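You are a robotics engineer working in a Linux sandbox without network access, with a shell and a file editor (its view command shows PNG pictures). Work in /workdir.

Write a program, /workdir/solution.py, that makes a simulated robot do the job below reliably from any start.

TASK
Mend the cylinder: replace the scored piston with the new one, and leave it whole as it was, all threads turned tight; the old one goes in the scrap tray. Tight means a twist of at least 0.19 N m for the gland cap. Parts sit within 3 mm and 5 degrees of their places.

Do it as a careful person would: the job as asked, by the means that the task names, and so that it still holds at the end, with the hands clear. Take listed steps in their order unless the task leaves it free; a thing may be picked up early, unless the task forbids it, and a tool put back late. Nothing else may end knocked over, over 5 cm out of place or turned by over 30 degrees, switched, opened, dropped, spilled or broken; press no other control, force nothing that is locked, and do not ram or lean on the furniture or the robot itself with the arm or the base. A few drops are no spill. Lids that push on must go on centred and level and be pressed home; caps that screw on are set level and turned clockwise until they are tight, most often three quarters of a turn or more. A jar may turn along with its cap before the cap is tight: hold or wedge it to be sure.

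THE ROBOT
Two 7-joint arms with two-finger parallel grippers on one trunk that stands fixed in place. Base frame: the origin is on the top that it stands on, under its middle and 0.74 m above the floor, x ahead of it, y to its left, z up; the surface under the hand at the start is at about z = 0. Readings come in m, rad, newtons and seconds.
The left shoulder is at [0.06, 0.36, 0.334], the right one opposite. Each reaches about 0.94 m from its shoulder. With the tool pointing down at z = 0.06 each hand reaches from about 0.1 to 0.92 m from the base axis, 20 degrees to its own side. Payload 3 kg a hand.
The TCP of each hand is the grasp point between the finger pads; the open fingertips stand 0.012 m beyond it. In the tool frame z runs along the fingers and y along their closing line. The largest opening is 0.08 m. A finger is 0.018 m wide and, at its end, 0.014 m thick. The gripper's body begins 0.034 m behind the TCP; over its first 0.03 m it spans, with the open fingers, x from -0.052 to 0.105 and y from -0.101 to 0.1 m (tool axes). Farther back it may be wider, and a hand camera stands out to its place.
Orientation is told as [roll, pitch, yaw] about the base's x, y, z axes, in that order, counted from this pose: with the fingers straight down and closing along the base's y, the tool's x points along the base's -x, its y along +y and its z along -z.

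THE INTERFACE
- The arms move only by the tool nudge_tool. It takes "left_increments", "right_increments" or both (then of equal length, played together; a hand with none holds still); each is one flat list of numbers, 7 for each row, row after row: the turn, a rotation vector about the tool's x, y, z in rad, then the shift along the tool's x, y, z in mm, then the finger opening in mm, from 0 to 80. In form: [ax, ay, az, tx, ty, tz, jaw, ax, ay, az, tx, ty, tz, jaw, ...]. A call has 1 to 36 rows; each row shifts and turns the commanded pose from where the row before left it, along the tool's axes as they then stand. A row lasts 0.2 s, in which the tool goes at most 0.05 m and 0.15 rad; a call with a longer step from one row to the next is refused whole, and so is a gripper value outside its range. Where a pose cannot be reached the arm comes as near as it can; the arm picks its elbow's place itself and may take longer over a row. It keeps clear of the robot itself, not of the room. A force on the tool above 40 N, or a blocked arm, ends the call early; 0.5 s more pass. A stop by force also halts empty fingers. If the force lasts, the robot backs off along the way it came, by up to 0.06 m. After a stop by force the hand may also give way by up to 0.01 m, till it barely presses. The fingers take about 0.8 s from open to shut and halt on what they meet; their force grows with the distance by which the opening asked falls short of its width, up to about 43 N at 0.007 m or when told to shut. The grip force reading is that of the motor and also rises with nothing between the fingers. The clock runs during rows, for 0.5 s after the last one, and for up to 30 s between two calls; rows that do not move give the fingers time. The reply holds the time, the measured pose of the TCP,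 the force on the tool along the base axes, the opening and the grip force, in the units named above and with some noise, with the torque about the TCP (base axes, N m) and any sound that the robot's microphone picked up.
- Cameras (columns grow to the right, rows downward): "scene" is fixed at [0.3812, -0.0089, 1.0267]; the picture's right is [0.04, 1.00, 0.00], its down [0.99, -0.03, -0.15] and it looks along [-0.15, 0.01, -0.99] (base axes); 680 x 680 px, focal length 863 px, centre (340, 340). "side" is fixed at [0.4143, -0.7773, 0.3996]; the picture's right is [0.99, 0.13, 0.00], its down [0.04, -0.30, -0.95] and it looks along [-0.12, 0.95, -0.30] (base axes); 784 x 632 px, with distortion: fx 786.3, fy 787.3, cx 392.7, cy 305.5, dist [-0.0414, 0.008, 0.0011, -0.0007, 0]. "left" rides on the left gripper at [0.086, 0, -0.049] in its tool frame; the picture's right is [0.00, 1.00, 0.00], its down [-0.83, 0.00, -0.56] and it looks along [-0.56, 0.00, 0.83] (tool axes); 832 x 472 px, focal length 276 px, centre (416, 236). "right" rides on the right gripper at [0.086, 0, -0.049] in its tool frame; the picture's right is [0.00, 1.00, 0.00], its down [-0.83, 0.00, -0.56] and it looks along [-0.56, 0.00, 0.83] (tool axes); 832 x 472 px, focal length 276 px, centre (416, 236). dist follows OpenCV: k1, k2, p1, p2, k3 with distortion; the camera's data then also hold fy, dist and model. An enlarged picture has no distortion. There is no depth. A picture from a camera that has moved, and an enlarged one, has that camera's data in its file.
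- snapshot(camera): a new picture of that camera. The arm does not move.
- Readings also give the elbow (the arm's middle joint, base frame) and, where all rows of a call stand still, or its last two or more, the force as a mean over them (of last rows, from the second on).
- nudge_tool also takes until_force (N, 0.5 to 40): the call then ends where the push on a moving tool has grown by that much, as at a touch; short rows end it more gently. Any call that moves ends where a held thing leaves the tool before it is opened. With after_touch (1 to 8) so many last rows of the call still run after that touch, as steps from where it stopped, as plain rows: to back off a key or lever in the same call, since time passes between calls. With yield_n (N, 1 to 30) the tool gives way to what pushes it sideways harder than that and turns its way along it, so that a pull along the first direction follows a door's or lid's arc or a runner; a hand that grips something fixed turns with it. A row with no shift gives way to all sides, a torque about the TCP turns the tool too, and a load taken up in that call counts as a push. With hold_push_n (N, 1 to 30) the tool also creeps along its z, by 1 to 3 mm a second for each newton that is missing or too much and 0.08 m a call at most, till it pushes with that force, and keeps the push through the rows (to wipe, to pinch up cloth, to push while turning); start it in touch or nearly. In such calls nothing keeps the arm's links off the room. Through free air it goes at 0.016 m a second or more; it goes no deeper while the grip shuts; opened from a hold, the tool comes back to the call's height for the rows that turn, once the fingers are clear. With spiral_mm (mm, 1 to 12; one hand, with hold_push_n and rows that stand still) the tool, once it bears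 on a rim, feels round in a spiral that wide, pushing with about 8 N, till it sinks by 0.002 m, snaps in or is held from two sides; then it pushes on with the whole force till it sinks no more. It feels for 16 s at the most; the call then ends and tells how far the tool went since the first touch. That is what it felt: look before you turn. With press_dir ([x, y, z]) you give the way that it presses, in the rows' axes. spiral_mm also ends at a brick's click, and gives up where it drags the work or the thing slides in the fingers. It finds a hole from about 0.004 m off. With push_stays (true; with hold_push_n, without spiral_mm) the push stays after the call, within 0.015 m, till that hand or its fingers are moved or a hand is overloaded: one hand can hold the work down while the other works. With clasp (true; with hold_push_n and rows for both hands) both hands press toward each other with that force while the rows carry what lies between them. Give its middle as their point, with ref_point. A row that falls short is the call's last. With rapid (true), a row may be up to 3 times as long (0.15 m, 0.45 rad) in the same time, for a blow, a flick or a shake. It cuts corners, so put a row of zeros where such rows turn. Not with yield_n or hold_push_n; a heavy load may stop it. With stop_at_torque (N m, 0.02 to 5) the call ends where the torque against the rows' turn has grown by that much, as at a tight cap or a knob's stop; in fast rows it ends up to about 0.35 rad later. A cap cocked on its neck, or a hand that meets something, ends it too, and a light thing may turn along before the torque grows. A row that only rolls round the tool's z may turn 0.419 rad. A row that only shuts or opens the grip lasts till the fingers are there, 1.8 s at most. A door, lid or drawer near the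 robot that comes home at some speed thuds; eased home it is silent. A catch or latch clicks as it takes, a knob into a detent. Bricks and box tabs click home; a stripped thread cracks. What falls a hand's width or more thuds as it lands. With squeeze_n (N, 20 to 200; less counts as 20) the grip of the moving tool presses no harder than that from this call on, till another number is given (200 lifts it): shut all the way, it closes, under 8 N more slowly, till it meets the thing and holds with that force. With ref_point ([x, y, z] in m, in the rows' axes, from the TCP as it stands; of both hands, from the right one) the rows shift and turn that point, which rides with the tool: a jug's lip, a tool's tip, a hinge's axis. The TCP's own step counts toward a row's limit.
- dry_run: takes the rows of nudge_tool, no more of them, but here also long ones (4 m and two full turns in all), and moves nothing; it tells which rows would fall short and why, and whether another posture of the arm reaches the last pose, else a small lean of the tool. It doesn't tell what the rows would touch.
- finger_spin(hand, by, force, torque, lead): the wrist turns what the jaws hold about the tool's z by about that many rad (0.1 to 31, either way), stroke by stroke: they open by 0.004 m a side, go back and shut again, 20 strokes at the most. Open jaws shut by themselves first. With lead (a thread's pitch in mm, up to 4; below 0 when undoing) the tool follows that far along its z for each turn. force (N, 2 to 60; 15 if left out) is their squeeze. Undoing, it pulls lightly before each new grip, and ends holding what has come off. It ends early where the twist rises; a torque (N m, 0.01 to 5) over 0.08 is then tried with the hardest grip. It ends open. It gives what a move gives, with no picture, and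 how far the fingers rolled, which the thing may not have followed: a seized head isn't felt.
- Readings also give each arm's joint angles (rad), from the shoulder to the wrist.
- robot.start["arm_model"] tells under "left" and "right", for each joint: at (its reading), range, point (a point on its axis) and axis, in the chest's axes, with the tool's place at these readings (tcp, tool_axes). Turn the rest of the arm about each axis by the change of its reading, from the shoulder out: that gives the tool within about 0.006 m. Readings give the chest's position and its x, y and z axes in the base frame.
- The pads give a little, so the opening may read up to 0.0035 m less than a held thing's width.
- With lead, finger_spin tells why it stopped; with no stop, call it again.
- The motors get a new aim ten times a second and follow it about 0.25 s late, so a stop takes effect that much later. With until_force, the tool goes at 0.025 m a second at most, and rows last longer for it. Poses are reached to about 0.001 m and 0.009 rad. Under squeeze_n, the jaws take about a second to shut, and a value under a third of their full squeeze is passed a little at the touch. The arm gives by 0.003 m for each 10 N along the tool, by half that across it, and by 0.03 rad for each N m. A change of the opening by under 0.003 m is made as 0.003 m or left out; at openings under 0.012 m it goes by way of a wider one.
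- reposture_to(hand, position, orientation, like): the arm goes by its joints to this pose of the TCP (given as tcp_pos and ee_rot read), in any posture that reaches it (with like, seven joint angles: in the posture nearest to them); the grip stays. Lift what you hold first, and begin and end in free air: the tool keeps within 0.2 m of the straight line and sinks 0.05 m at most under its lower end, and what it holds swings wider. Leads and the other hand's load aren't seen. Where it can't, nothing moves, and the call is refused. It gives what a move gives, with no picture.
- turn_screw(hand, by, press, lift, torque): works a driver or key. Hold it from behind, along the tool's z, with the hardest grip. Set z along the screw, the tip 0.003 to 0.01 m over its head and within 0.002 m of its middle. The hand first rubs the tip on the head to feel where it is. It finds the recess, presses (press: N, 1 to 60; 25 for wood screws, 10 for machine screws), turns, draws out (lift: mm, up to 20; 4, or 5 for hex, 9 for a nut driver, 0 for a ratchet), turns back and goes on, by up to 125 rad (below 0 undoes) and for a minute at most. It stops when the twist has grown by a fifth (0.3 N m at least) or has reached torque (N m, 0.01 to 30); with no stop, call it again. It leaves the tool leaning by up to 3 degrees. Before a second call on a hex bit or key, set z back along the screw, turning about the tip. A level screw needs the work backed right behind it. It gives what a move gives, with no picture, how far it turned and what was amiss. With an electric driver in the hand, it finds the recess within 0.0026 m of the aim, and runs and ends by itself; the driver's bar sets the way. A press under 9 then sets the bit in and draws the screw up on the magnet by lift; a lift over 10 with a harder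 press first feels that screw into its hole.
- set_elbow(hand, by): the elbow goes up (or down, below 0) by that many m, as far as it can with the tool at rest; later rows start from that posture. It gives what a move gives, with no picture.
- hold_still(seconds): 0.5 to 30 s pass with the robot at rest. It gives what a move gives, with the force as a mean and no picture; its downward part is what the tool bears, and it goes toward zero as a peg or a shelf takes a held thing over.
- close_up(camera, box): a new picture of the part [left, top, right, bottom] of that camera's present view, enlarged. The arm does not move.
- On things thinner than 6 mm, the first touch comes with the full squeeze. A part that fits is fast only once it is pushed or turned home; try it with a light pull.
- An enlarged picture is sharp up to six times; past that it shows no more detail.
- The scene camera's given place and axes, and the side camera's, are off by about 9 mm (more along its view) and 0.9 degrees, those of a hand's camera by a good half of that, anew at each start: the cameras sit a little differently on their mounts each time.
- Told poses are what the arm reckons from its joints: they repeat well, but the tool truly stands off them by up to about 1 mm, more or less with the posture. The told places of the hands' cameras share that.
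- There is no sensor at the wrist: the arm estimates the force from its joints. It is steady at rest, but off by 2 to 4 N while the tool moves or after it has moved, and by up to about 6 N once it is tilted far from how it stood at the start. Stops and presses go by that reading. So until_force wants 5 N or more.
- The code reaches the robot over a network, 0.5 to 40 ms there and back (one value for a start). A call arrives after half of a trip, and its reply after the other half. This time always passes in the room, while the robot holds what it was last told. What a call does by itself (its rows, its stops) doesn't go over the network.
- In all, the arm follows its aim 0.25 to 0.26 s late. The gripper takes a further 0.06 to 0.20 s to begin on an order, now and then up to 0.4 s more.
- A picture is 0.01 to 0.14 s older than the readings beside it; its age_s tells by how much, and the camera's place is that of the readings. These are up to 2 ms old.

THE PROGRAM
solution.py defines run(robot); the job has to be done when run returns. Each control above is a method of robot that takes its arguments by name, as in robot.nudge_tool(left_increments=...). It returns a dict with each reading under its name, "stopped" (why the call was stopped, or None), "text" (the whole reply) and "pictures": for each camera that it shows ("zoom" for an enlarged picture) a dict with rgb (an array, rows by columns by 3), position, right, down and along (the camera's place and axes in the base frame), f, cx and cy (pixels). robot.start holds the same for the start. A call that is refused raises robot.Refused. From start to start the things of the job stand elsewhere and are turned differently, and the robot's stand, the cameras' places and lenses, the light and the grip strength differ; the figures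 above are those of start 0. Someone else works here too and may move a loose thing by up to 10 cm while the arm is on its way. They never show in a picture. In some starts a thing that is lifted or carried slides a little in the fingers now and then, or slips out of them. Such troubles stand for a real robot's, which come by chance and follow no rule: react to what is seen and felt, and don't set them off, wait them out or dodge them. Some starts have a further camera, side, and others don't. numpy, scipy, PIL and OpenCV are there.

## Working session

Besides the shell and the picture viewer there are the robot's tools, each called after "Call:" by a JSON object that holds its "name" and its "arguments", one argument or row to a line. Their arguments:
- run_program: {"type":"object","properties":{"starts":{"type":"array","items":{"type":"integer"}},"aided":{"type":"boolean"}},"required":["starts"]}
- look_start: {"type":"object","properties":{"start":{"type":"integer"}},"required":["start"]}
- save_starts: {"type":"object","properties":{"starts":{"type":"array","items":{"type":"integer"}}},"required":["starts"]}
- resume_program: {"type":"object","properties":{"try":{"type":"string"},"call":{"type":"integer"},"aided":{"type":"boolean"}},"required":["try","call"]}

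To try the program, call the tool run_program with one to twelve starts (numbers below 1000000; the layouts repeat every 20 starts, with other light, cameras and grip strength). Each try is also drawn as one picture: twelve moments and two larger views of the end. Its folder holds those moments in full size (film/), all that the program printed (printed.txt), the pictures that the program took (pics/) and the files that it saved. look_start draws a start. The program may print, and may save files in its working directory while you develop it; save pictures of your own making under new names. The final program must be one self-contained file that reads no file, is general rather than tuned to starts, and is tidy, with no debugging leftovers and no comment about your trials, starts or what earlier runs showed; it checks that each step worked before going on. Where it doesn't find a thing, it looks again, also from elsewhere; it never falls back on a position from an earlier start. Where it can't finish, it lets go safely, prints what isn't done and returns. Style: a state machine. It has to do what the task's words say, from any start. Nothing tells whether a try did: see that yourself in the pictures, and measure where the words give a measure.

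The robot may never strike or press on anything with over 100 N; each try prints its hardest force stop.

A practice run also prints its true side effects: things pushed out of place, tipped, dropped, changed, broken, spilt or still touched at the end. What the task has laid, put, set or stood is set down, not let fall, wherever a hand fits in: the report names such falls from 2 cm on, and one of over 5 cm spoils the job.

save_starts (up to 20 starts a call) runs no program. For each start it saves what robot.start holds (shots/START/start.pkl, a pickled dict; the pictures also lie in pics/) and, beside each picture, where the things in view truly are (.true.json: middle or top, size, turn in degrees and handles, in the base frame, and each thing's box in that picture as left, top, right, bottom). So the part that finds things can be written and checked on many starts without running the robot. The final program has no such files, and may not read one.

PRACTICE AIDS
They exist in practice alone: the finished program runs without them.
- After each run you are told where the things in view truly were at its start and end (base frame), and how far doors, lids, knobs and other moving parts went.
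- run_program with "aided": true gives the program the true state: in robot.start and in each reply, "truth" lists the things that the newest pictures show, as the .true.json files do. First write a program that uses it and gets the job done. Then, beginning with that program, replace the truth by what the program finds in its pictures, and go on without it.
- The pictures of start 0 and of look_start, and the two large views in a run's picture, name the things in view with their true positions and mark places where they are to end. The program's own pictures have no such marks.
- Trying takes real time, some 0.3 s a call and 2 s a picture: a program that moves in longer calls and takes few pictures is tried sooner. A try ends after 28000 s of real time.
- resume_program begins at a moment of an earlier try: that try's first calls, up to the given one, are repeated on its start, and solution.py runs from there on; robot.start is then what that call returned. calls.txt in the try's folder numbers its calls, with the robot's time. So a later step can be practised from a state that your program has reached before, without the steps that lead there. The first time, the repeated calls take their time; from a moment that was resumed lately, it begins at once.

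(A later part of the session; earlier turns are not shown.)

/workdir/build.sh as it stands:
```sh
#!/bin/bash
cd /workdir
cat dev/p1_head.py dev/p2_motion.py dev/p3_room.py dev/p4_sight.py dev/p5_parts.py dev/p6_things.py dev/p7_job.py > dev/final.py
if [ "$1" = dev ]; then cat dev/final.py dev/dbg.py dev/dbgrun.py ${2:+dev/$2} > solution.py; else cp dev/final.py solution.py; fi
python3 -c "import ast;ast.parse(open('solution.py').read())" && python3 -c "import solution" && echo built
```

```bash
cd /workdir && cat dev/p7*.py
```

```text
# ---------------------------------------------------------------- the job

BORE_FLOOR, CAP_HOME = 0.026, 0.074             # the heights of a piston's foot and of the tight cap's
THREAD, LEAD = 6 * np.pi, 0.0015 / (2 * np.pi)  # the cap's thread: its length, and its rise for each rad
STOP_TWIST, TIGHT_TWIST, TIGHT_SQUEEZE = 0.3, 0.28, 24
ABOVE_ALL = 0.135
MOST_PITCH, RIGHTING_PITCH = 1.1, 0.7
GOOD_MATCH, FAIR_MATCH = 0.7, 0.5
MOST_TROUBLES, MOST_STEPS, MOST_STROKES = 14, 120, 8

PARKED = Pose(np.array([0.45, -0.6, 0.4]), -0.5)
SURVEYS = [Pose.pitched([0.3, -0.03, 0.36], 0.0, 0.18), Pose.pitched([0.36, -0.2, 0.34], 0.0, 0.45),
           Pose.pitched([0.42, 0.2, 0.34], 0.0, 0.45), Pose.pitched([0.46, -0.03, 0.36], 0.0, 0.65)]


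class State(Enum):
    PREPARE = auto()
    ASSESS = auto()
    MEASURE = auto()
    UNSCREW = auto()
    TAKE = auto()
    PUT_DOWN = auto()
    SCRAP = auto()
    INSERT = auto()
    SEAT = auto()
    TIGHTEN = auto()
    RECOVER = auto()
    DONE = auto()


@dataclass
class Hold:
    """A part in the fingers, with its place in the tool frame."""
    part: Part
    grip: Grip
    place: Place

    @classmethod
    def of(cls, part, grip, place, pose):
        return cls(part, grip, Place(pose.axes.T @ (place.foot - pose.pos), pose.axes.T @ place.axis))

    @property
    def standing_pitch(self):
        """The hand's pitch at which the part is upright."""
        return np.arctan2(self.place.axis[0], -self.place.axis[2])

    def ways_down(self):
        """The (cost, pitch, whether it then stands) of setting it down. It may settle a little by itself."""
        if self.grip.aside:
            return [(10.0, 0.0, False)]
        stand, side, ways = self.standing_pitch, np.pi / 2 + self.part.droop, set()
        for exact, slack, stands in ((stand, self.part.steady, True), (wrap(stand + side), 0.2, False),
                                     (wrap(stand - side), 0.2, False)):
            for pitch in (exact - np.clip(exact, -ease, ease) for ease in (0, slack / 2, slack)):
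                if abs(pitch) <= MOST_PITCH:
                    ways.add((10 * (not stands) + 6 * abs(exact - pitch) + 2 * abs(pitch), round(pitch, 4), stands))
        return sorted(ways)

    def place_at(self, pose):
        return Place(pose.pos + pose.axes @ self.place.foot, pose.axes @ self.place.axis)

    def pose_on(self, spot, yaw, pitch):
        """The pose in which the part's middle is over a spot and its lowest point at the spot's height."""
        place = self.place_at(Pose.pitched(np.zeros(3), yaw, pitch))
        lowest = self.part.points(place)[:, 2].min()
        return Pose.pitched(spot - at(place.point(self.part.length / 2), lowest), yaw, pitch)


@dataclass
class Option:
    """A pose to grip or let go in; `then` is one for the part's first grip that has to be possible afterwards."""
    cost: float
    pose: Pose
    grip: Grip
    then: Pose = None


class Job:
    """Each state is the method of that name, which returns the next state or raises Trouble."""

    def __init__(self, robot):
        self.robot = robot
        self.hand, self.idle_hand, self.camera = Hand(robot, "left"), Hand(robot, "right"), Camera(robot, "left")
        self.fixture = self.tray = self.leaflet = None
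        self.places, self.glimpses = {}, {}
        self.sightings, self.calibrated = [], False
        self.wanted = self.hold = None
        self.chosen, self.failed = None, []
        self.parked = self.scrapped = self.fitted = self.tight = False

    def run(self):
        state, troubles = State.PREPARE, 0
        for _ in range(MOST_STEPS):
            if state is State.DONE:
                print("Done: the new piston is in, the cap is tight and the scored piston is in the scrap tray.")
                return
            if troubles >= MOST_TROUBLES:
                break
            try:
                state = getattr(self, state.name.lower())()
            except (Trouble, self.robot.Refused) as trouble:
                print(f"{state.name}: {trouble}")
                if state is State.RECOVER:
                    self.hold = None  # what cannot be lifted is stuck fast, and cannot fall
                state, troubles = State.RECOVER, troubles + 1
        self.give_up()

    def on_axis(self, z):
        return at(self.fixture.middle, z)

    # ------------------------------------------------------------ states

    def prepare(self):
        """Take the right arm out of the way."""
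        idle = self.idle_hand
        idle.queue, idle.aim = [], idle.pose
        idle.to(idle.aim.height(max(idle.aim.pos[2], 0.34)), PARKED).go()
        self.parked = True
        self.hand.to(self.hand.aim.height(max(self.hand.aim.pos[2], 0.34)))
        return State.ASSESS

    def assess(self):
        """Look the table over, from other places too if need be, and choose the next step."""
        self.glimpses = {part: [] for part in (OLD, NEW, CAP)}
        for pose in SURVEYS:
            if pose is not SURVEYS[0] and not self.hand.reaches(pose):
                continue
            self.travel(pose)
            view = self.camera.look()
            self.tray = Tray.find(view) or self.tray
            if pose is SURVEYS[0] and not self.hold:
                self.leaflet = Leaflet.find(view) or self.leaflet
            state = self.tray and self.next_step(view)
            if state:
                return state
        if self.wanted is NEW and self.scrapped:
            print("The new piston is not on the table: feeling for it in the bore.")
            self.places[NEW] = Place(self.on_axis(BORE_FLOOR))
            return State.TAKE
        raise Trouble(f"the {self.wanted.name if self.tray else 'scrap tray'} is nowhere to be seen")

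    def measure(self):
        """See the cap from two opposite sides, which gives both the cylinder's axis and the camera's mount."""
        low, _ = self.hover_over_cylinder()
        for yaw in (low + np.pi, low):
            self.hand.roll(yaw).wait().go()
            view, cap = self.cap_on_cylinder(self.camera.look())
            if cap.score < GOOD_MATCH:
                raise Trouble("the cap does not look as it should")
            self.sightings.append((view, cap.point(Part.MIDDLE)))
        mount, middle, worst = calibrate(self.sightings, CAP_HOME + Part.MIDDLE)
        if worst > 5:
            raise Trouble("the views of the cap disagree")
        self.camera.mount, self.fixture.middle, self.calibrated = mount, at(middle, 0), True
        return State.UNSCREW

    def unscrew(self):
        """Undo the cap stroke by stroke, till a light pull lifts it."""
        hand, self.tight = self.hand, False
        low, high = self.hover_over_cylinder()
        foot = self.inspect_cap().foot[2]
        for _ in range(MOST_STROKES):
            self.grip_cap(foot, low)
            rise = np.clip(CAP_HOME + THREAD * LEAD - foot, 0, (high - low) * LEAD)
            hand.roll(high, rise).go(free=False)
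            foot, turned = foot + rise, hand.aim
            if rise < (high - low) * LEAD and not hand.feel(turned.pos + 0.008 * UP, 10):
                self.lift(Hold.of(CAP, CAP.grips[0], Place(self.on_axis(foot)), turned))
                return State.PUT_DOWN
        raise Trouble("the cap does not come off")

    def take(self):
        """Pick up the wanted part, after a close look at it."""
        hand, part, place = self.hand, self.wanted, self.places[self.wanted]
        option = self.choose(self.grips_on(part, place), part)
        pose, grip = option.pose, option.grip
        hand.open(WIDE_OPEN)
        self.travel(pose.shifted(0.052 * UP))
        if place.foot[2] != BORE_FLOOR:
            pose, place = self.home_in(part, place, pose)
        hand.open(grip.jaw).go()
        if hand.feel(pose.pos) and hand.aim.pos[2] > pose.pos[2] + 0.003:
            raise Trouble(f"the fingers met something on their way to the {part.name}")
        hand.shut().go(free=False, squeeze_n=200)
        if not hand.grips(grip.width):
            raise Trouble(f"the fingers missed the {part.name}")
        self.lift(Hold.of(part, grip, place, pose))
        if part is OLD:
            return State.SCRAP
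        if not place.upright or grip is not part.grips[0] or abs(pose.pitch) > 0.4:
            return State.PUT_DOWN
        return State.INSERT if part is NEW else State.SEAT

    def put_down(self):
        """Stand the held part on a free spot of the table, or else lay it there so that the next grip can."""
        hold, part = self.hold, self.hold.part
        obstacles, options = self.obstacles(part), []
        for spot in (np.array([x, y, 0]) for x in np.arange(0.18, 0.47, 0.04) for y in np.arange(-0.4, 0.41, 0.04)):
            room = apart(obstacles, spot).min()
            if room < 0.055 or self.tray.spans(spot) or self.from_shoulders(spot) < 0.25:
                continue
            cost = 10 * apart(spot, self.fixture.middle) + 20 * max(0, 0.09 - room) + self.cramping(spot)
            for option, stands in self.ways_onto(spot, cost):
                place = hold.place_at(option.pose)
                rightings = [self.pose_for(place, part.grips[0], yaw, RIGHTING_PITCH)
                             for yaw in self.yaws(spot, place.heading, 2 * np.pi)]
                options += [option] if stands else [replace(option, then=pose) for pose in rightings]
        self.set_down(options, MAT, 0.04)
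        return State.ASSESS

    def scrap(self):
        """Set the scored piston down in the tray."""
        spots = [self.tray.point(a, b, Tray.FLOOR) for a in (0, -0.03, 0.03) for b in (0, -0.018, 0.018)]
        self.set_down([option for spot in spots for option, _ in
                       self.ways_onto(spot, 20 * apart(spot, self.tray.middle) + self.cramping(spot))], RED, 0.032)
        self.scrapped = True
        return State.ASSESS

    def insert(self):
        """Lower the new piston down to the floor of the bore."""
        self.mate(BORE_FLOOR, surely_home=0.03, surely_in=0.03)
        self.fitted = True
        return State.ASSESS

    def seat(self):
        """Lower the cap over the rod onto the start of its thread."""
        self.mate(CAP_HOME + THREAD * LEAD, surely_home=0.002, surely_in=0.019)
        return State.TIGHTEN

    def tighten(self):
        """Screw the cap down, the last stretch slowly, till it bears the twist and is back at its height."""
        hand = self.hand
        low, high = self.hover_over_cylinder()
        cap = self.inspect_cap()
        if cap.foot[2] > CAP_HOME + THREAD * LEAD + 0.0025 or apart(cap.foot, self.fixture.middle) > 0.0025:
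            print("The cap does not sit on its thread.")
            return State.UNSCREW
        to_go = np.clip((cap.foot[2] - CAP_HOME) / LEAD, 0, THREAD)
        for _ in range(MOST_STROKES):
            self.grip_cap(CAP_HOME + to_go * LEAD, high, TIGHT_SQUEEZE)
            quick = np.clip(to_go - 2.0, 0, high - low)
            met = (hand.screw(high - quick, -quick * LEAD, ROW_ROLL, STOP_TWIST)
                   or hand.screw(low, -min(high - quick - low, to_go - quick) * LEAD, 0.1, STOP_TWIST))
            to_go = max(0.0, to_go - (high - hand.aim.yaw))
            if (met or to_go == 0) and self.twist_borne() >= TIGHT_TWIST:
                break
        else:
            raise Trouble("the cap does not come tight")
        hand.to(hand.aim.height(ABOVE_ALL + 0.012)).wait().go()
        if self.inspect_cap().foot[2] > CAP_HOME + 0.0015:
            print("The cap is stuck short of its place.")
            return State.UNSCREW
        self.tight = True
        return State.ASSESS

    def recover(self):
        """Keep what is still safely held, let go of anything else, and rise clear."""
        hand = self.hand
        self.failed += [self.chosen] if self.chosen else []
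        self.chosen, hand.queue = None, []
        hand.wait().play()
        hand.aim = hand.pose
        if self.hold and not hand.grips(self.hold.grip.width):
            self.hold = None
        if not self.hold and hand.jaw == 0 and hand.read("opening") > 0.005:
            hand.open(min(WIDE_OPEN, hand.read("opening") + 0.012))
        self.rise()
        return State.ASSESS if self.parked else State.PREPARE

    def give_up(self):
        """Let go safely and say what is left to do."""
        for step in (self.recover, self.put_down, self.recover, self.lower_and_let_go):
            try:
                if self.hold or step == self.recover:
                    step()
            except (Trouble, self.robot.Refused) as trouble:
                print(f"While stopping: {trouble}")
        left = [text for done, text in ((self.scrapped, "the scored piston is not in the scrap tray"),
                                        (self.fitted, "the new piston is not in the cylinder"),
                                        (self.tight, "the cap has not been put back and tightened")) if not done]
        print(f"Not finished: {'; '.join(left) or 'the last check was not passed'}.")

    # ------------------------------------------------------------ looking

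    def next_step(self, view):
        """The step that this view calls for, or None if it does not show the part needed for that."""
        if self.hold:
            return State.SCRAP if self.hold.part is OLD else State.PUT_DOWN
        if not self.calibrated:
            return self.first_step(view)
        close, cap = self.cap_on_cylinder(view)
        capped = cap.score > GOOD_MATCH and apart(cap.foot, self.fixture.middle) < 0.01
        in_bore = Place(self.on_axis(BORE_FLOOR))
        tip = fit([close], OLD_TIP, in_bore, sideways(0.001))
        old_in_bore = tip.score > GOOD_MATCH and apart(tip.foot, in_bore.foot) < 0.005
        if old_in_bore:
            self.places[OLD] = in_bore
        self.scrapped = self.scrapped and not old_in_bore and self.tray.loaded(view)
        missing = [part for part, in_place in ((OLD, old_in_bore or self.scrapped), (NEW, self.fitted), (CAP, capped))
                   if not in_place and not self.spot(view, part)]
        if capped and not self.fitted:
            return State.UNSCREW
        self.wanted = next((part for part, done in ((OLD, self.scrapped), (NEW, self.fitted), (CAP, capped))
                            if not done), None)
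        if self.wanted is None:
            return State.DONE if self.tight else State.TIGHTEN
        return None if self.wanted in missing else State.TAKE

    def first_step(self, view):
        """Find the cylinder by its cap and its plate, and the new piston."""
        self.wanted = CAP
        for close, pixel in self.close_looks(view, CAP):
            cap = fit([close], CAP_ON_ROD, seen_at(close, pixel, CAP_HOME + Part.MIDDLE), sideways())
            self.fixture = Fixture.find(view, near=cap.foot) if cap.score > GOOD_MATCH else None
            if self.fixture:
                self.fixture.middle = at(cap.foot, 0)
                self.sightings = [(close, fit([close], CAP_ON_ROD, cap, anyways(close, cap.foot)).point(Part.MIDDLE))]
                self.wanted = NEW
                return State.MEASURE if self.spot(view, NEW) else None
        return None

    def close_looks(self, view, part):
        """Enlarged views of the blobs that may be a part, each with the blob's pixel. Printed likenesses are left out."""
        blobs = view.blobs(part.colour, part.radius)
        spots = view.on_level(blobs, part.radius)
        likely = (spots[:, 0] > 0.03) & (spots[:, 0] < 0.66) & (np.abs(spots[:, 1]) < 0.55)
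        likely &= self.from_shoulders(spots) > 0.11
        if self.leaflet:
            likely &= ~self.leaflet.covers(view, blobs)
        for spot in spots[likely][:4]:
            close = self.camera.zoom(view, spot, 0.02 + part.length)
            yield close, close.project(spot)

    def spot(self, view, part):
        """Note where a part is; returns whether that is known well enough to grip it.

        One view will do if it stands on the table, and two from different places if it rests any other way.
        """
        earlier = list(self.glimpses[part])
        for close, pixel in self.close_looks(view, part):
            place = part.fit_level(close, seen_at(close, pixel, Part.MIDDLE))
            if part.worth(close, place) > part.sure and not (self.fixture.spans(place.foot) or self.tray.spans(place.foot)):
                self.places[part] = place
                return True
            place = part.fit_fallen(close, pixel)
            if part.worth(close, place) > FAIR_MATCH:
                self.places[part] = place
                self.glimpses[part].append((close, place))
                for other_view, other in earlier:
                    joint = part.fit_jointly([close, other_view], [place, other])
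                    if joint.score > max(FAIR_MATCH, 0.42 * (place.score + other.score)):
                        self.places[part] = joint
                        return True
                return False
        return False

    def cap_on_cylinder(self, view):
        """An enlarged view of the cylinder's top, and the best match for the cap there."""
        guess = Place(self.on_axis(CAP_HOME + 0.003))
        close = self.camera.zoom(view, guess.point(0.02), 0.055)
        return close, fit([close], CAP_ON_ROD, guess, anyways(close, guess.foot))

    def inspect_cap(self):
        _, cap = self.cap_on_cylinder(self.camera.look())
        if cap.score < GOOD_MATCH or apart(cap.foot, self.fixture.middle) > 0.01:
            raise Trouble("the cap is not on the cylinder")
        return cap

    def home_in(self, part, place, pose):
        """Hover over a part till it is seen to be where the hand expects it; returns the grip's pose and the place."""
        first = place
        for _ in range(5):
            close = self.camera.zoom(self.camera.look(), place.point(part.length / 2), 0.03 + part.length / 2)
            seen = part.fit_level(close, place)
            if seen.score < FAIR_MATCH or apart(seen.foot, first.foot) > 0.012:
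                raise Trouble(f"the {part.name} is not where it was")
            swing = wrap(seen.heading - place.heading) * place.tilted
            goal = seen.foot + turn(swing * UP) @ (pose.pos - place.foot)
            shift, pose, place = apart(goal, pose.pos), Pose.pitched(goal, pose.yaw + swing, pose.pitch), seen
            self.hand.to(pose.height(self.hand.aim.pos[2])).wait().go()
            if shift < 0.002:
                return pose, place
        raise Trouble(f"the {part.name} does not stay still")

    # ------------------------------------------------------------ planning

    def obstacles(self, apart_from):
        """Points on the cylinder in its fixture, the tray, the leaflet and the loose parts but one."""
        return np.vstack([thing.points() for thing in (self.fixture, self.tray, self.leaflet) if thing]
                         + [part.points(place) for part, place in self.places.items() if part is not apart_from])

    def from_shoulders(self, point):
        return np.minimum(apart(point, self.hand.shoulder), apart(point, self.idle_hand.shoulder))

    def cramping(self, spot):
        """The cost of working close to the robot."""
        return 40 * max(0, 0.32 - self.from_shoulders(spot))

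    def yaws(self, point, first=0.0, step=np.pi / 8):
        """The yaws `first` plus so many steps that the wrist allows at a point."""
        low, high = self.hand.yaw_range(point)
        return first + step * np.arange(np.ceil((low - first) / step), (high - first) / step)

    @staticmethod
    def pose_for(place, grip, yaw, pitch, shallow=0.0):
        """The pose for a grip, raised by `shallow` or as far as the table asks."""
        pose = Pose.pitched(place.point(grip.height) + grip.aside * UP, yaw, pitch)
        return pose.shifted(UP * max(shallow, 0.0025 - heights_of(grip.boxes, pose)[0]))

    def grips_on(self, part, place):
        """The options for gripping a part. Best is the grip with which an upright hand can hold it upright."""
        own, options = part.points(place), []
        for grip in part.grips:
            if grip.aside and abs(place.axis[2]) > 0.4:
                continue
            first = place.heading + np.pi / 2 * bool(grip.aside)
            point = place.point(grip.height)
            for yaw in self.yaws(point, first, np.pi) if place.tilted else self.yaws(point):
                for pitch in (0.0, 0.18, -0.18, 0.36, -0.36, 0.54, -0.54, RIGHTING_PITCH):
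                    for shallow in (0, 0.004, 0.007) if place.tilted and not grip.aside else (0,):
                        pose = self.pose_for(place, grip, yaw, pitch, shallow)
                        if clearances(grip.boxes, pose, own)[BODY].min() < 0.004:
                            continue
                        ways = Hold.of(part, grip, place, pose).ways_down()
                        if part is OLD or grip is not part.grips[0]:
                            cost = 2 * abs(pitch) + (12 if part is not OLD else 0.3 * part.grips.index(grip))
                        else:
                            cost = abs(pitch) + (ways[0][0] if ways else np.inf)
                        options.append(Option(cost + 100 * shallow + 2 * bool(grip.aside), pose, grip))
        return options

    def ways_onto(self, spot, cost):
        """The options for setting the held part down on a spot, each with whether it then stands."""
        return [(Option(cost + extra, self.hold.pose_on(spot, yaw, pitch), self.hold.grip), stands)
                for extra, pitch, stands in self.hold.ways_down() for yaw in self.yaws(spot)]

    @staticmethod
    def crowding(pose, grip, obstacles):
        """The cost of how near the hand comes to things; it has no end if that is too near."""
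        if heights_of(grip.boxes, pose).min() < 0.001:
            return np.inf
        room = clearances(grip.boxes, pose, obstacles)
        if room[FINGERS].min() < 0.001 or room[BODY].min() < 0.003:
            return np.inf
        return 60 * max(0, 0.025 - room[BODY].min()) + 60 * max(0, 0.006 - room[FINGERS].min())

    def choose(self, options, part):
        """The cheapest option that leaves the hand room and is in reach."""
        def near(pose, others):
            return sum(other.gap(pose)[0] < 0.045 and other.gap(pose)[1] < 0.17 for other in others)

        obstacles, refused = self.obstacles(part), []
        for option in options:
            option.cost += 0.1 * abs(option.pose.yaw - self.hand.aim.yaw) + 0.5 * near(option.pose, self.failed)
            option.cost += self.crowding(option.pose, option.grip, obstacles)
            if option.then and option.cost < np.inf:
                option.cost += self.crowding(option.then, part.grips[0], obstacles)
        for option in sorted(options, key=lambda option: option.cost):
            if option.cost == np.inf or len(refused) > 150:
                break
            if not near(option.pose, refused):
                later = (option.then.height(ABOVE_ALL + 0.08), option.then) if option.then else ()
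                if self.hand.reaches(*self.route(option.pose), option.pose.height(ABOVE_ALL + 0.08), *later):
                    self.chosen = option.pose
                    return option
                refused.append(option.pose)
        raise Trouble(f"the hand has no way to get there with the {part.name}")

    def safe_height(self, pose):
        """The TCP height at which the hand and its load pass over the cylinder and the parts."""
        lowest = heights_of(OPEN_HAND, pose).min()
        if self.hold:
            lowest = min(lowest, self.hold.part.points(self.hold.place_at(pose))[:, 2].min())
        return ABOVE_ALL + pose.pos[2] - lowest

    def route(self, goal):
        """Up, across and down; higher where the leaflet is in the way."""
        start, parts = self.hand.aim, np.linspace(0, 1, 12)
        lowest = max(self.safe_height(start.toward(goal, part)) for part in parts)
        page = self.leaflet.points() if self.leaflet else np.full((1, 3), 9.0)
        for level in lowest + np.array([0, 0.05, 0.1, 0.15]):
            first, second = start.height(max(level, start.pos[2])), goal.height(max(level, goal.pos[2]))
            if all(clearances(OPEN_HAND, first.toward(second, part), page).min() > 0.01 for part in parts):
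                break
        return first, second, goal

    # ------------------------------------------------------------ moving

    def travel(self, goal):
        self.hand.to(*self.route(goal)).wait().go()
        if self.hold and not self.hand.grips(self.hold.grip.width):
            raise Trouble(f"the {self.hold.part.name} is no longer held")

    def rise(self):
        hand = self.hand
        hand.to(hand.aim.height(max(self.safe_height(hand.aim), hand.aim.pos[2])), shift=0.018).go()
        if not self.hold:
            hand.open(WIDE_OPEN)

    def lift(self, hold):
        self.hold, self.chosen = hold, None
        self.rise()

    def let_go(self):
        hand, hold, self.hold, self.chosen = self.hand, self.hold, None, None
        self.places[hold.part] = hold.place_at(hand.aim)
        hand.open(hold.grip.jaw).wait(2)
        self.rise()

    def lower_and_let_go(self):
        self.hand.feel(at(self.hand.aim.pos, 0.01))
        self.let_go()

    def set_down(self, options, colour, radius):
        """Set the held part down in the best way. If it is upright, its spot can be seen to show only `colour`."""
        hand, hold = self.hand, self.hold
        obstacles = KDTree(self.obstacles(hold.part))
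        options = [option for option in options
                   if obstacles.query(hold.part.points(hold.place_at(option.pose)))[0].min() > 0.008]
        pose = self.choose(options, hold.part).pose
        self.travel(pose.height(self.safe_height(pose)))
        place = hold.place_at(pose)
        if place.upright and abs(pose.pitch) < 0.2:
            around = np.vstack([tube_points(place.foot, UP, part * radius, 0, 0, 0.004) for part in (0.3, 0.65, 1)])
            if self.camera.look().share(colour, around) < 0.93:
                raise Trouble(f"the spot for the {hold.part.name} is not as expected")
        hand.to(pose.shifted(0.045 * UP)).go()
        if not hand.feel(pose.pos - 0.008 * UP, 6) or hand.aim.pos[2] > pose.pos[2] + 0.026:
            raise Trouble(f"the {hold.part.name} did not come to rest at the expected height")
        self.let_go()

    def mate(self, height, surely_home, surely_in):
        """Lower the held part along the cylinder's axis toward a height, feeling for the way where it catches.

        It may hang lower in the fingers than when it was taken, so the hand may stop short by `surely_in`.
        """
        hand, hold, spot = self.hand, self.hold, self.on_axis(height)
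        options = [Option(0, hold.pose_on(spot, yaw, hold.standing_pitch), hold.grip) for yaw in self.yaws(spot)]
        pose = self.choose(options, hold.part).pose
        self.travel(pose.height(self.safe_height(pose)))
        caught = np.inf
        for _ in range(4):
            if not hand.feel(at(hand.aim.pos, pose.pos[2] - 0.008), 8):
                raise Trouble(f"the {hold.part.name} met nothing")
            short = hand.aim.pos[2] - pose.pos[2]
            if short < surely_home or short > caught - 0.002:
                break
            caught = short
            hand.spiral(0.004)
        if short > surely_in or not hand.grips(hold.grip.width):
            raise Trouble(f"the {hold.part.name} does not go into its place")
        self.let_go()

    def hover_over_cylinder(self):
        """Bring the open hand upright over the rod; returns the range of yaws there."""
        hand = self.hand
        low, high = hand.yaw_range(self.fixture.middle)
        hand.open(WIDE_OPEN)
        self.travel(Pose(self.on_axis(ABOVE_ALL + 0.012), np.clip(hand.aim.yaw, low + 0.3, high - 0.3)))
        return hand.yaw_range()

    def grip_cap(self, foot, yaw, squeeze=200):
        """Take a new grip on the cap on the cylinder, with its foot at this height."""
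        hand, grip = self.hand, CAP.grips[0]
        pose = Pose(self.on_axis(foot + grip.height + 0.001), yaw)
        if hand.jaw == WIDE_OPEN:
            hand.roll(yaw).open(grip.jaw).go()
            if hand.feel(pose.pos):
                raise Trouble("the fingers met something on their way to the cap")
        else:
            hand.open(grip.width + 0.011).to(replace(pose, yaw=hand.aim.yaw)).roll(yaw).go(free=False)
        hand.shut().go(free=False, squeeze_n=squeeze)
        if not hand.grips(grip.width):
            raise Trouble("the fingers missed the cap")

    def twist_borne(self):
        """Turn the gripped cap a little further and let go; returns the twist that it bore."""
        hand = self.hand
        hand.roll(hand.aim.yaw - 0.08, angle=0.04).wait(3).go(free=False)
        loaded = hand.read("torque")[2]
        hand.open(CAP.grips[0].width + 0.011).wait(3).go(free=False)
        return loaded - hand.read("torque")[2]


def run(robot):
    Job(robot).run()
```

```bash
cd /workdir && cat dev/dbg.py dev/dbgrun.py dev/vt.py /tmp/b.py
```

```text
import pickle
np.set_printoptions(precision=4, suppress=True, linewidth=200)
class Spy:
    """development wrapper: logs calls to log.txt, keeps pictures and truth"""
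    def __init__(s, robot):
        s.r, s.start, s.Refused, s.n, s.seen, s.pics = robot, robot.start, robot.Refused, 0, {}, 0
        s.last = dict(robot.start); s.f = open("log.txt", "w"); s.tag = ""
    def log(s, *a): print(*a, file=s.f, flush=True)
    def truth(s, name):
        return s.seen[name][3]
    def watch(s, r):
        p = np.array(s.last["left_tcp_pos"]); R = Rotation.from_euler("xyz", s.last["left_ee_rot"]).as_matrix() @ FINGERS_DOWN
        for t in r.get("truth", []):
            if "centre" not in t: continue
            w = np.array(t["centre"]); rel = R.T @ (w - p); o = s.seen.get(t["name"])
            if o is not None and ((np.linalg.norm(w - o[0]) > 0.003 and np.linalg.norm(rel - o[1]) > 0.003) or abs(t["tilt"] - o[2]) > 2):
                s.log("   !!!", t["name"], "world", o[0], "->", w, "rel", o[1].round(3), "->", rel.round(3), "tilt", t["tilt"], "yaw", t["yaw"])
            s.seen[t["name"]] = (w, rel, t["tilt"], t)
    def __getattr__(s, name):
        fn = getattr(s.r, name)
        def call(**kw):
            r = fn(**kw); s.n += 1; s.last.update(r)
            h = kw.get("hand") or ("right" if "right_increments" in kw and "left_increments" not in kw else "left")
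            o = {k: (np.round(v, 2).tolist() if isinstance(v, list) else v) for k, v in kw.items() if "incr" not in k}
            if name in ("snapshot", "close_up"):
                cam = list(r["pictures"].values())[0]
                pickle.dump(dict(cam=cam, pos=s.last["left_tcp_pos"], rot=s.last["left_ee_rot"], opening=s.last["left_opening"], truth=r.get("truth"), tag=s.tag), open(f"v{s.n:03d}_{s.tag}.pkl", "wb"))
                s.log(s.n, name, o)
            elif "t" in r:
                extra = [l for l in r["text"].split("\n") if not l.startswith(("left", "right", "chest", "t:", "stopped"))]
                s.log(s.n, h[0], name.replace("nudge_tool", ""), o or "", "t", r["t"], r[h+"_tcp_pos"], r[h+"_ee_rot"], "F", r[h+"_wrist_force"], "Tz", r[h+"_torque"][2], "op", r[h+"_opening"], r[h+"_gripper_force"], "q7", r[h+"_joint angles"][6],
                      (r["stopped"] or "").replace("the force on the tool changed by as much as was asked; the commanded pose now lies on the row's line, as far along as the tool got", "TOUCH"), extra or "")
            else: s.log(s.n, name, r["text"][:150])
            s.watch(r)
            return r
        return call


import time
_STATES = [s.name.lower() for s in State if s is not State.DONE]
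_trace = []
CHAOS = None
def _traced(name):
    fn = getattr(Job, name)
    def call(self):
        self.robot.tag = name
        self.robot.log("==", name, "wanted", self.wanted and self.wanted.name, "cpu", round(time.process_time(), 1))
        _trace.append(name[:4])
        try:
            return fn(self)
        except Exception as e:
            self.robot.log("   XXX", repr(e)); raise
    setattr(Job, name, call)
for _n in _STATES: _traced(_n)
_LOG = []
def _show(r):
    if isinstance(r, tuple): r = r[-1]
    if isinstance(r, Place): return f"foot {r.foot} axis {r.axis.round(2)} tilt {np.degrees(np.arccos(np.clip(r.axis[2], -1, 1))):.0f} score {r.score:.2f}"
    if isinstance(r, Option): return f"cost {r.cost:.2f} pos {r.pose.pos} yaw {r.pose.yaw:.2f} pitch {r.pose.pitch:.2f} grip {r.grip.height, r.grip.width} then {r.then and round(r.then.yaw, 2)}"
    return r
def _logged(cls, name):
    fn = getattr(cls, name)
    def call(self, *a, **k):
        r = fn(self, *a, **k)
        _LOG[0].log("   ", name, getattr(self, "name", ""), _show(r), f"centre {r.point(self.length / 2)}" if cls is Part else "")
        if name == "twist_borne": _trace.append(f"tw{r:.2f}")
        return r
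    setattr(cls, name, call)
for _n in ("cap_on_cylinder", "choose", "twist_borne"): _logged(Job, _n)
for _n in ("fit_level", "fit_fallen", "fit_jointly"): _logged(Part, _n)
def run(robot):
    spy = Spy(robot); _LOG.append(spy)
    job = Job(spy)
    if CHAOS: CHAOS(job, spy)
    try:
        job.run()
    except Exception:
        import traceback
        print(traceback.format_exc()[-1200:])
    print(" ".join(_trace), "calls", spy.n, "t", spy.last.get("t"))
"""offline test helpers"""
import pickle, glob, sys, os, time
src = "".join(open(f"/workdir/dev/{n}.py").read() for n in os.environ.get("PARTS", "p1_head p2_motion p3_room p4_sight p5_parts p6_things").split() if os.path.exists(f"/workdir/dev/{n}.py"))
exec(compile(src, "sol", "exec"))
np.set_printoptions(precision=4, suppress=True, linewidth=220)
RUNS = sorted(glob.glob("/workdir/runs/009_start*"), key=lambda d: int(d.split("start")[1]))
def files(d, tag): return sorted(glob.glob(f"{d}/v*_{tag}.pkl"))
def load(f): return pickle.load(open(f, "rb"))
def mat_of(d): return np.median(log_colours(load(files(d, "survey")[0])["cam"]["rgb"])[40:280].reshape(-1, 3), axis=0)
def tru(v, name):
    for t in v["truth"] or []:
        if t["name"] == name and "centre" in t: return np.array(t["centre"])
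def tool(v): return np.array(v["pos"]), Rotation.from_euler("xyz", v["rot"]).as_matrix() @ FINGERS_DOWN
PAL = np.array([[40,120,40],[0,220,255],[0,0,255],[255,80,0],[255,255,255],[0,0,0],[30,80,150]], np.float32)
def classes(view): return np.clip(view.colours @ PAL, 0, 255).astype(np.uint8)
def sheet(ims, cols, w, out="/workdir/pics/m.png"):
    ims = [cv2.resize(im, (w, int(im.shape[0]*w/im.shape[1])), interpolation=cv2.INTER_AREA) for im in ims]
    H = max(i.shape[0] for i in ims); ims = [np.pad(i, ((0, H-i.shape[0]), (0,0), (0,0))) for i in ims]
    ims += [np.zeros_like(ims[0])]*(-len(ims) % cols)
    cv2.imwrite(out, np.vstack([np.hstack(ims[i:i+cols]) for i in range(0, len(ims), cols)]))
def overlay(rgb, view, profile, place):
    labels, w, _ = paint(view, profile, place); im = rgb[:, :, ::-1].copy()
    l = labels.astype(int); l[l >= len(profile)] = 0
    e = np.zeros(l.shape, bool); e[1:] |= l[1:] != l[:-1]; e[:, 1:] |= l[:, 1:] != l[:, :-1]
    im[w][e] = (255, 0, 255); return im, w
def crop(im, w, pad=10):
    return im[max(0, w[0].start-pad):w[0].stop+pad, max(0, w[1].start-pad):w[1].stop+pad]
def square(im, n=380):
    s = n/max(im.shape[:2]); im = cv2.resize(im, None, fx=s, fy=s, interpolation=cv2.INTER_AREA if s < 1 else cv2.INTER_NEAREST)[:n, :n]
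    return np.pad(im, ((0, n-im.shape[0]), (0, n-im.shape[1]), (0, 0)))
def setup(d):
    """mat colour and mount of a run of the state machine"""
    fs = sorted(glob.glob(f"{d}/v*.pkl"))
    mat = np.median(log_colours(load(fs[0])["cam"]["rgb"][:236]), axis=(0, 1))
    cyl = at(tru(load(fs[0]), "gland cap"), CAP_HOME); sights = []
    for f in [fs[1]] + files(d, "measure")[1:4:2]:
        view = View(load(f)["cam"], mat, np.zeros(6))
        g = Place(view.on_level(view.project(cyl) if sights else np.array([416, 236]), CAP_HOME + 0.02) - 0.02 * UP)
        g = Place(view.on_level(np.argwhere(view.colours @ BRASS > 0.5).mean(0)[::-1], CAP_HOME + 0.02) - 0.02 * UP)
        sights.append((view, FIT(view, CAP_ON_ROD, g, anyways(view, g.foot)).point(0.013)))
    return mat, *calibrate(sights, CAP_HOME + 0.013)
FIT = lambda view, *a: fit([view], *a)
CAP_HOME = 0.074
# offline check of the planner with a stand-in robot
import sys, pickle, time; sys.path.insert(0,'/workdir')
import os; os.chdir('/tmp')
from solution import *
import solution
class R:
    class Refused(Exception): pass
    start=pickle.load(open('/workdir/shots/3/start.pkl','rb'))
    def dry_run(s,**k): return dict(text='every row is in reach')
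    def log(s,*a): print(*a)
r=R(); solution._LOG.append(r); j=Job(r)
j.fixture=Fixture(np.array([.335,-.05,0]),np.array([0,1.,0])); j.tray=Tray(np.array([.37,.17,0]),np.array([0,1.,0])); j.leaflet=Leaflet(np.array([.47,-.05,0]),heading(0.26),0.21)
j.places={CAP:Place(np.array([.196,.065,0]))}
class Stop(Exception): pass
def travel(g): raise Stop
j.travel=travel
def trial(part,place):
    t=time.time(); j.hold=None; print('--',part.name,place.foot,place.axis.round(2))
    o=j.choose(j.grips_on(part,place),part); j.hold=Hold.of(part,o.grip,place,o.pose); print('  ways',j.hold.ways_down(),round(time.time()-t,1))
    for f in ((j.scrap,) if part is OLD else (j.put_down,j.insert if part is NEW else j.seat)[:1+place.upright]):
        try: f()
        except Stop: print('  ',round(time.time()-t,1))
trial(NEW,Place(np.array([.3225,-.158,.0199]),unit(np.array([.974,.17,-.149]))))
trial(NEW,Place(np.array([.272,-.144,.017]),unit(np.array([.62,.74,.27]))))
trial(NEW,Place(np.array([.3,-.3,.0199]),unit(np.array([.974,.17,-.149]))))
trial(NEW,Place(np.array([.276,-.196,0])))
trial(OLD,Place(np.array([.335,-.05,0.026])))
trial(OLD,Place(np.array([.3,.07,.0199]),unit(np.array([.974,.17,-.149]))))
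j.places={NEW:Place(np.array([.335,-.05,0.026]))}
trial(CAP,Place(np.array([.3,-.2,0])))
trial(CAP,Place(np.array([.3,-.2,0.026]),-UP))
trial(CAP,Place(np.array([.3,-.2,0.027]),heading(1.)))
```

```bash
cd /workdir && ./build.sh dev && python3 /tmp/b.py 2>&1 | tail -40
```

```text
built
== scrap wanted None cpu 4.9
    choose  cost 10.00 pos [0.37   0.1344 0.0447] yaw 0.00 pitch 0.00 grip (0.011, 0.022) then None 
   XXX Stop()
   0.1
-- gland cap [ 0.3 -0.2  0. ] [0. 0. 1.]
    choose  cost 0.14 pos [ 0.3   -0.2    0.015] yaw -1.18 pitch 0.00 grip (0.015, 0.054) then None 
  ways [(np.float64(0.0), np.float64(0.0), True)] 0.0
== put_down wanted None cpu 5.0
    choose  cost 1.55 pos [ 0.18  -0.04   0.015] yaw 0.00 pitch 0.00 grip (0.015, 0.054) then None 
   XXX Stop()
   0.6
== seat wanted None cpu 5.5
    choose  cost 1.23 pos [ 0.335  -0.05    0.0935] yaw 0.00 pitch 0.00 grip (0.015, 0.054) then None 
   XXX Stop()
   0.6
-- gland cap [ 0.3   -0.2    0.026] [-0. -0. -1.]
    choose  cost 12.52 pos [ 0.3    -0.2     0.0175] yaw -0.79 pitch 0.70 grip (0.015, 0.054) then None 
  ways [(np.float64(11.741592653589795), np.float64(-0.8708), False), (np.float64(12.141592653589793), np.float64(-0.7708), False), (np.float64(12.541592653589793), np.float64(-0.6708), False)] 0.0
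== put_down wanted None cpu 5.5
   XXX Trouble('the hand has no way to get there with the gland cap')
Traceback (most recent call last):
  File "/tmp/b.py", line 31, in <module>
    trial(CAP,Place(np.array([.3,-.2,0.026]),-UP))
    ~~~~~^^^^^^^^^^^^^^^^^^^^^^^^^^^^^^^^^^^^^^^^^
  File "/tmp/b.py", line 21, in trial
    try: f()
         ~^^
  File "/workdir/solution.py", line 1313, in call
    return fn(self)
  File "/workdir/solution.py", line 883, in put_down
    self.set_down(options, MAT, 0.04)
    ~~~~~~~~~~~~~^^^^^^^^^^^^^^^^^^^^
  File "/workdir/solution.py", line 1195, in set_down
    pose = self.choose(options, hold.part).pose
           ~~~~~~~~~~~^^^^^^^^^^^^^^^^^^^^
  File "/workdir/solution.py", line 1327, in call
    r = fn(self, *a, **k)
  File "/workdir/solution.py", line 1142, in choose
    raise Trouble(f"the hand has no way to get there with the {part.name}")
solution.Trouble: the hand has no way to get there with the gland cap
```

Call:
{"name": "run_program", "arguments": {
  "starts": [0,1,2,3,4,8],
  "aided": true
}}

```text
start 0: the program ran to its end; ended at 183 s after 116 calls; force stops 0; side effects: none; picture: runs/014_start0/film.png
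truly, at the start (base frame, m): new piston middle [0.381, -0.172, 0.047], turned 179.0 degrees; gland cap middle [0.285, 0.0, 0.087], turned -90.0 degrees; scored piston middle [0.285, 0.0, 0.073], turned -90.0 degrees; scrap tray top [0.32, 0.22, 0.004], turned -90.0 degrees; leaflet middle [0.601, -0.064, 0.133], turned -71.0 degrees; scrap tray middle [0.32, 0.22, 0.018], turned -90.0 degrees
truly, at the end (base frame, m): new piston middle [0.285, 0.0, 0.073], turned 179.0 degrees; gland cap middle [0.285, 0.0, 0.087], turned -16.0 degrees; scored piston middle [0.341, 0.222, 0.051], turned -90.0 degrees; scrap tray top [0.32, 0.22, 0.004], turned -90.0 degrees; leaflet middle [0.601, -0.064, 0.133], turned -71.0 degrees; scrap tray middle [0.32, 0.22, 0.018], turned -90.0 degrees
Done: the new piston is in, the cap is tight and the scored piston is in the scrap tray.
prep asse meas unsc put_ asse take scra asse take inse asse take seat tigh tw0.34 asse calls 116 t 182.6

start 1: the program ran to its end; ended at 206 s after 146 calls; force stops 0; side effects: none; picture: runs/014_start1/film.png
truly, at the start (base frame, m): new piston middle [0.256, -0.097, 0.047], turned 63.0 degrees; gland cap middle [0.335, 0.0, 0.087], turned -90.0 degrees; scored piston middle [0.335, 0.0, 0.073], turned -90.0 degrees; scrap tray top [0.37, 0.22, 0.004], turned -90.0 degrees; leaflet middle [0.623, -0.053, 0.133], turned -101.0 degrees; scrap tray middle [0.37, 0.22, 0.018], turned -90.0 degrees
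truly, at the end (base frame, m): new piston middle [0.335, 0.0, 0.073], turned 63.0 degrees; gland cap middle [0.335, 0.0, 0.087], turned -21.0 degrees; scored piston middle [0.372, 0.224, 0.051], turned -90.0 degrees; scrap tray top [0.37, 0.22, 0.004], turned -90.0 degrees; leaflet middle [0.623, -0.053, 0.133], turned -101.0 degrees; scrap tray middle [0.37, 0.22, 0.018], turned -90.0 degrees
TAKE: stopped in row 5 (left hand): the held thing left the tool; the commanded pose is now the measured one
Done: the new piston is in, the cap is tight and the scored piston is in the scrap tray.
prep asse meas unsc put_ asse take reco asse take scra asse take inse asse take seat tigh tw0.35 asse calls 146 t 206.1

start 2: the program ran to its end; ended at 198 s after 121 calls; force stops 0; side effects: none; picture: runs/014_start2/film.png
truly, at the start (base frame, m): new piston middle [0.226, -0.187, 0.047], turned -146.0 degrees; gland cap middle [0.285, 0.0, 0.087], turned -90.0 degrees; scored piston middle [0.285, 0.0, 0.073], turned -90.0 degrees; scrap tray top [0.32, 0.22, 0.004], turned -90.0 degrees; leaflet middle [0.557, -0.1, 0.133], turned -107.0 degrees
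truly, at the end (base frame, m): new piston middle [0.285, 0.0, 0.073], turned -146.0 degrees; gland cap middle [0.285, 0.0, 0.087], turned -138.0 degrees; scored piston middle [0.339, 0.192, 0.051], turned -90.0 degrees; scrap tray top [0.32, 0.22, 0.004], turned -90.0 degrees; leaflet middle [0.557, -0.1, 0.133], turned -107.0 degrees; scrap tray middle [0.32, 0.22, 0.018], turned -90.0 degrees
Done: the new piston is in, the cap is tight and the scored piston is in the scrap tray.
prep asse meas unsc put_ asse take scra asse take inse asse take seat tigh tw0.18 tw0.64 asse calls 121 t 197.7

start 3: the program ran to its end; ended at 211 s after 136 calls; force stops 2, the hardest at 40 N; side effects: none; picture: runs/014_start3/film.png
truly, at the start (base frame, m): new piston middle [0.276, -0.196, 0.047], turned 123.0 degrees; gland cap middle [0.335, -0.05, 0.087], turned -90.0 degrees; scored piston middle [0.335, -0.05, 0.073], turned -90.0 degrees; scrap tray top [0.37, 0.17, 0.004], turned -90.0 degrees; leaflet middle [0.594, -0.018, 0.133], turned -75.0 degrees; scrap tray middle [0.37, 0.17, 0.018], turned -90.0 degrees
truly, at the end (base frame, m): new piston middle [0.335, -0.05, 0.073], turned 124.0 degrees; gland cap middle [0.335, -0.05, 0.087], turned -54.0 degrees; scored piston middle [0.373, 0.174, 0.051], turned -90.0 degrees; scrap tray top [0.37, 0.17, 0.004], turned -90.0 degrees; leaflet middle [0.594, -0.018, 0.133], turned -75.0 degrees; scrap tray middle [0.37, 0.17, 0.018], turned -90.0 degrees
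PUT_DOWN: stopped in row 11 (left hand): the force on the tool passed its limit at 40 N (the readings are from after the stop); the commanded pose is now the measured one
PUT_DOWN: stopped in row 11 (left hand): the force on the tool passed its limit at 40 N (the readings are from after the stop); the commanded pose is now the measured one
Done: the new piston is in, the cap is tight and the scored piston is in the scrap tray.
prep asse meas unsc put_ reco asse put_ reco asse put_ asse take scra asse take inse asse take seat tigh tw0.01 tw0.31 asse calls 136 t 211.3

start 4: the program ran to its end; ended at 302 s after 334 calls; force stops 0; side effects: none; picture: runs/014_start4/film.png
truly, at the start (base frame, m): new piston middle [0.174, -0.254, 0.047], turned -82.0 degrees; gland cap middle [0.285, -0.1, 0.087], turned -90.0 degrees; scored piston middle [0.285, -0.1, 0.073], turned -90.0 degrees; scrap tray top [0.32, 0.12, 0.004], turned -90.0 degrees; leaflet middle [0.555, -0.104, 0.133], turned -77.0 degrees
truly, at the end (base frame, m): new piston middle [0.285, -0.1, 0.073], turned -79.0 degrees; gland cap middle [0.285, -0.1, 0.087], turned -25.0 degrees; scored piston middle [0.323, 0.121, 0.051], turned -90.0 degrees; scrap tray top [0.32, 0.12, 0.004], turned -90.0 degrees; leaflet middle [0.555, -0.104, 0.133], turned -77.0 degrees; scrap tray middle [0.32, 0.12, 0.018], turned -90.0 degrees
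TAKE: the arm fell short
RECOVER: the arm fell short
TAKE: stopped in row 4 (left hand): the held thing left the tool; the commanded pose is now the measured one
TAKE: stopped in row 4 (left hand): the held thing left the tool; the commanded pose is now the measured one
TAKE: stopped in row 4 (left hand): the held thing left the tool; the commanded pose is now the measured one
TAKE: the gland cap is not where it was
Done: the new piston is in, the cap is tight and the scored piston is in the scrap tray.
prep asse meas unsc put_ asse take scra asse take reco reco asse take reco asse take reco asse take reco asse take inse asse take reco asse take seat tigh tw0.31 asse calls 334 t 301.5

start 8: the program ran to its end; ended at 197 s after 129 calls; force stops 0; side effects: none; picture: runs/014_start8/film.png
truly, at the start (base frame, m): new piston middle [0.373, -0.07, 0.047], turned 2.0 degrees; gland cap middle [0.285, 0.05, 0.087], turned -90.0 degrees; scored piston middle [0.285, 0.05, 0.073], turned -90.0 degrees; scrap tray top [0.32, 0.27, 0.004], turned -90.0 degrees; leaflet middle [0.556, 0.114, 0.133], turned -90.0 degrees; scrap tray middle [0.32, 0.27, 0.018], turned -90.0 degrees
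truly, at the end (base frame, m): new piston middle [0.285, 0.05, 0.073], turned 3.0 degrees; gland cap middle [0.285, 0.05, 0.087], turned -100.0 degrees; scored piston middle [0.341, 0.243, 0.051], turned -90.0 degrees; scrap tray top [0.32, 0.27, 0.004], turned -90.0 degrees; leaflet middle [0.556, 0.114, 0.133], turned -90.0 degrees
Done: the new piston is in, the cap is tight and the scored piston is in the scrap tray.
prep asse meas unsc put_ asse take scra asse take inse asse take seat tigh tw0.23 tw0.50 asse calls 129 t 196.7
```

```bash
cd /workdir && grep -n -B6 -A6 "XXX" runs/014_start3/log.txt | cut -c1-330
```

```text
40-31 dry_run every row is in reach
41-    choose  cost 1.56 pos [ 0.18  -0.04   0.016] yaw 0.39 pitch 0.00 grip (0.015, 0.054) then None 
42-32 l   t 54.9 [0.1797, -0.0405, 0.1509] [0.002, 0.002, 0.395] F [-1.3, -1.9, 0.2] Tz -0.08 op 0.0535 32.2 q7 1.658  
43-33 snapshot {'camera': 'left'}
44-34 l   t 56.0 [0.1807, -0.0404, 0.0606] [0.002, 0.002, 0.395] F [-2.2, -1.7, 1.8] Tz 0.05 op 0.0532 31.5 q7 1.724  
45-35 l  {'until_force': 6} t 58.6 [0.1807, -0.0407, 0.0187] [0.002, 0.002, 0.395] F [0.6, -2.5, 0.0] Tz -0.02 op 0.0532 31.5 q7 1.749 stopped in row 11 (left hand): the force on the tool passed its limit at 40 N (the readings are from after the stop); the commanded pose is now the measured one ['stops so far: 1, the hardest at 
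46:   XXX Trouble('stopped in row 11 (left hand): the force on the tool passed its limit at 40 N (the readings are from after the stop); the commanded pose is now the measured one')
47-== recover wanted new piston cpu 2.9
48-36 l   t 59.3 [0.1807, -0.0407, 0.0189] [0.002, 0.002, 0.395] F [0.6, -2.4, -0.1] Tz -0.03 op 0.0532 32.1 q7 1.749  ['stops so far: 1, the hardest at 40 N']
49-37 l   t 61.5 [0.1817, -0.0405, 0.1504] [0.004, 0.002, 0.395] F [-1.2, -2.6, 0.6] Tz 0.01 op 0.0532 31.2 q7 1.658  ['stops so far: 1, the hardest at 40 N']
50-== assess wanted new piston cpu 2.9
51-38 l   t 63.6 [0.3007, -0.0297, 0.3594] [0.0, 0.182, 0.005] F [0.5, -1.5, 0.6] Tz 0.07 op 0.0532 31.2 q7 0.92  ['stops so far: 1, the hardest at 40 N']
52-   !!! gland cap world [ 0.181 -0.04   0.145] -> [ 0.299 -0.03   0.354] rel [0.    0.001 0.005] -> [ 0.001 -0.     0.006] tilt 10 yaw -34.0
--
56-    choose  cost 1.55 pos [ 0.18  -0.04   0.016] yaw 0.00 pitch 0.00 grip (0.015, 0.054) then None 
57-41 l   t 66.2 [0.1801, -0.0407, 0.1507] [0.002, 0.003, -0.002] F [-1.2, -1.6, 0.9] Tz 0.02 op 0.0532 31.4 q7 1.267  ['stops so far: 1, the hardest at 40 N']
58-   !!! gland cap world [ 0.299 -0.03   0.354] -> [ 0.18  -0.04   0.145] rel [ 0.001 -0.     0.006] -> [0.    0.001 0.006] tilt 0 yaw -34.0
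59-42 snapshot {'camera': 'left'}
60-43 l   t 67.4 [0.1796, -0.0404, 0.0609] [0.0, 0.002, -0.003] F [-1.0, -2.0, -1.1] Tz 0.05 op 0.0532 31.6 q7 1.339  ['stops so far: 1, the hardest at 40 N']
61-44 l  {'until_force': 6} t 70.0 [0.1796, -0.0409, 0.0184] [0.002, 0.003, -0.002] F [-0.1, 0.2, -0.5] Tz 0.09 op 0.0532 31.3 q7 1.37 stopped in row 11 (left hand): the force on the tool passed its limit at 40 N (the readings are from after the stop); the commanded pose is now the measured one ['stops so far: 2, the hardest at 
62:   XXX Trouble('stopped in row 11 (left hand): the force on the tool passed its limit at 40 N (the readings are from after the stop); the commanded pose is now the measured one')
63-== recover wanted new piston cpu 3.5
64-45 l   t 70.7 [0.1796, -0.0409, 0.0185] [0.002, 0.003, -0.002] F [-0.4, 0.2, -0.4] Tz 0.1 op 0.0532 31.9 q7 1.37  ['stops so far: 2, the hardest at 40 N']
65-46 l   t 72.8 [0.1798, -0.0403, 0.1509] [0.002, 0.003, -0.002] F [-1.2, -1.0, -0.1] Tz 0.17 op 0.0532 31.8 q7 1.265  ['stops so far: 2, the hardest at 40 N']
66-== assess wanted new piston cpu 3.6
67-47 l   t 74.9 [0.3006, -0.0298, 0.3604] [0.002, 0.181, -0.002] F [0.8, 0.2, -1.3] Tz -0.01 op 0.0532 31.2 q7 0.906  ['stops so far: 2, the hardest at 40 N']
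68-   !!! gland cap world [ 0.18  -0.04   0.146] -> [ 0.306 -0.03   0.354] rel [-0.     0.     0.005] -> [-0.006 -0.     0.005] tilt 10 yaw -34.0
```

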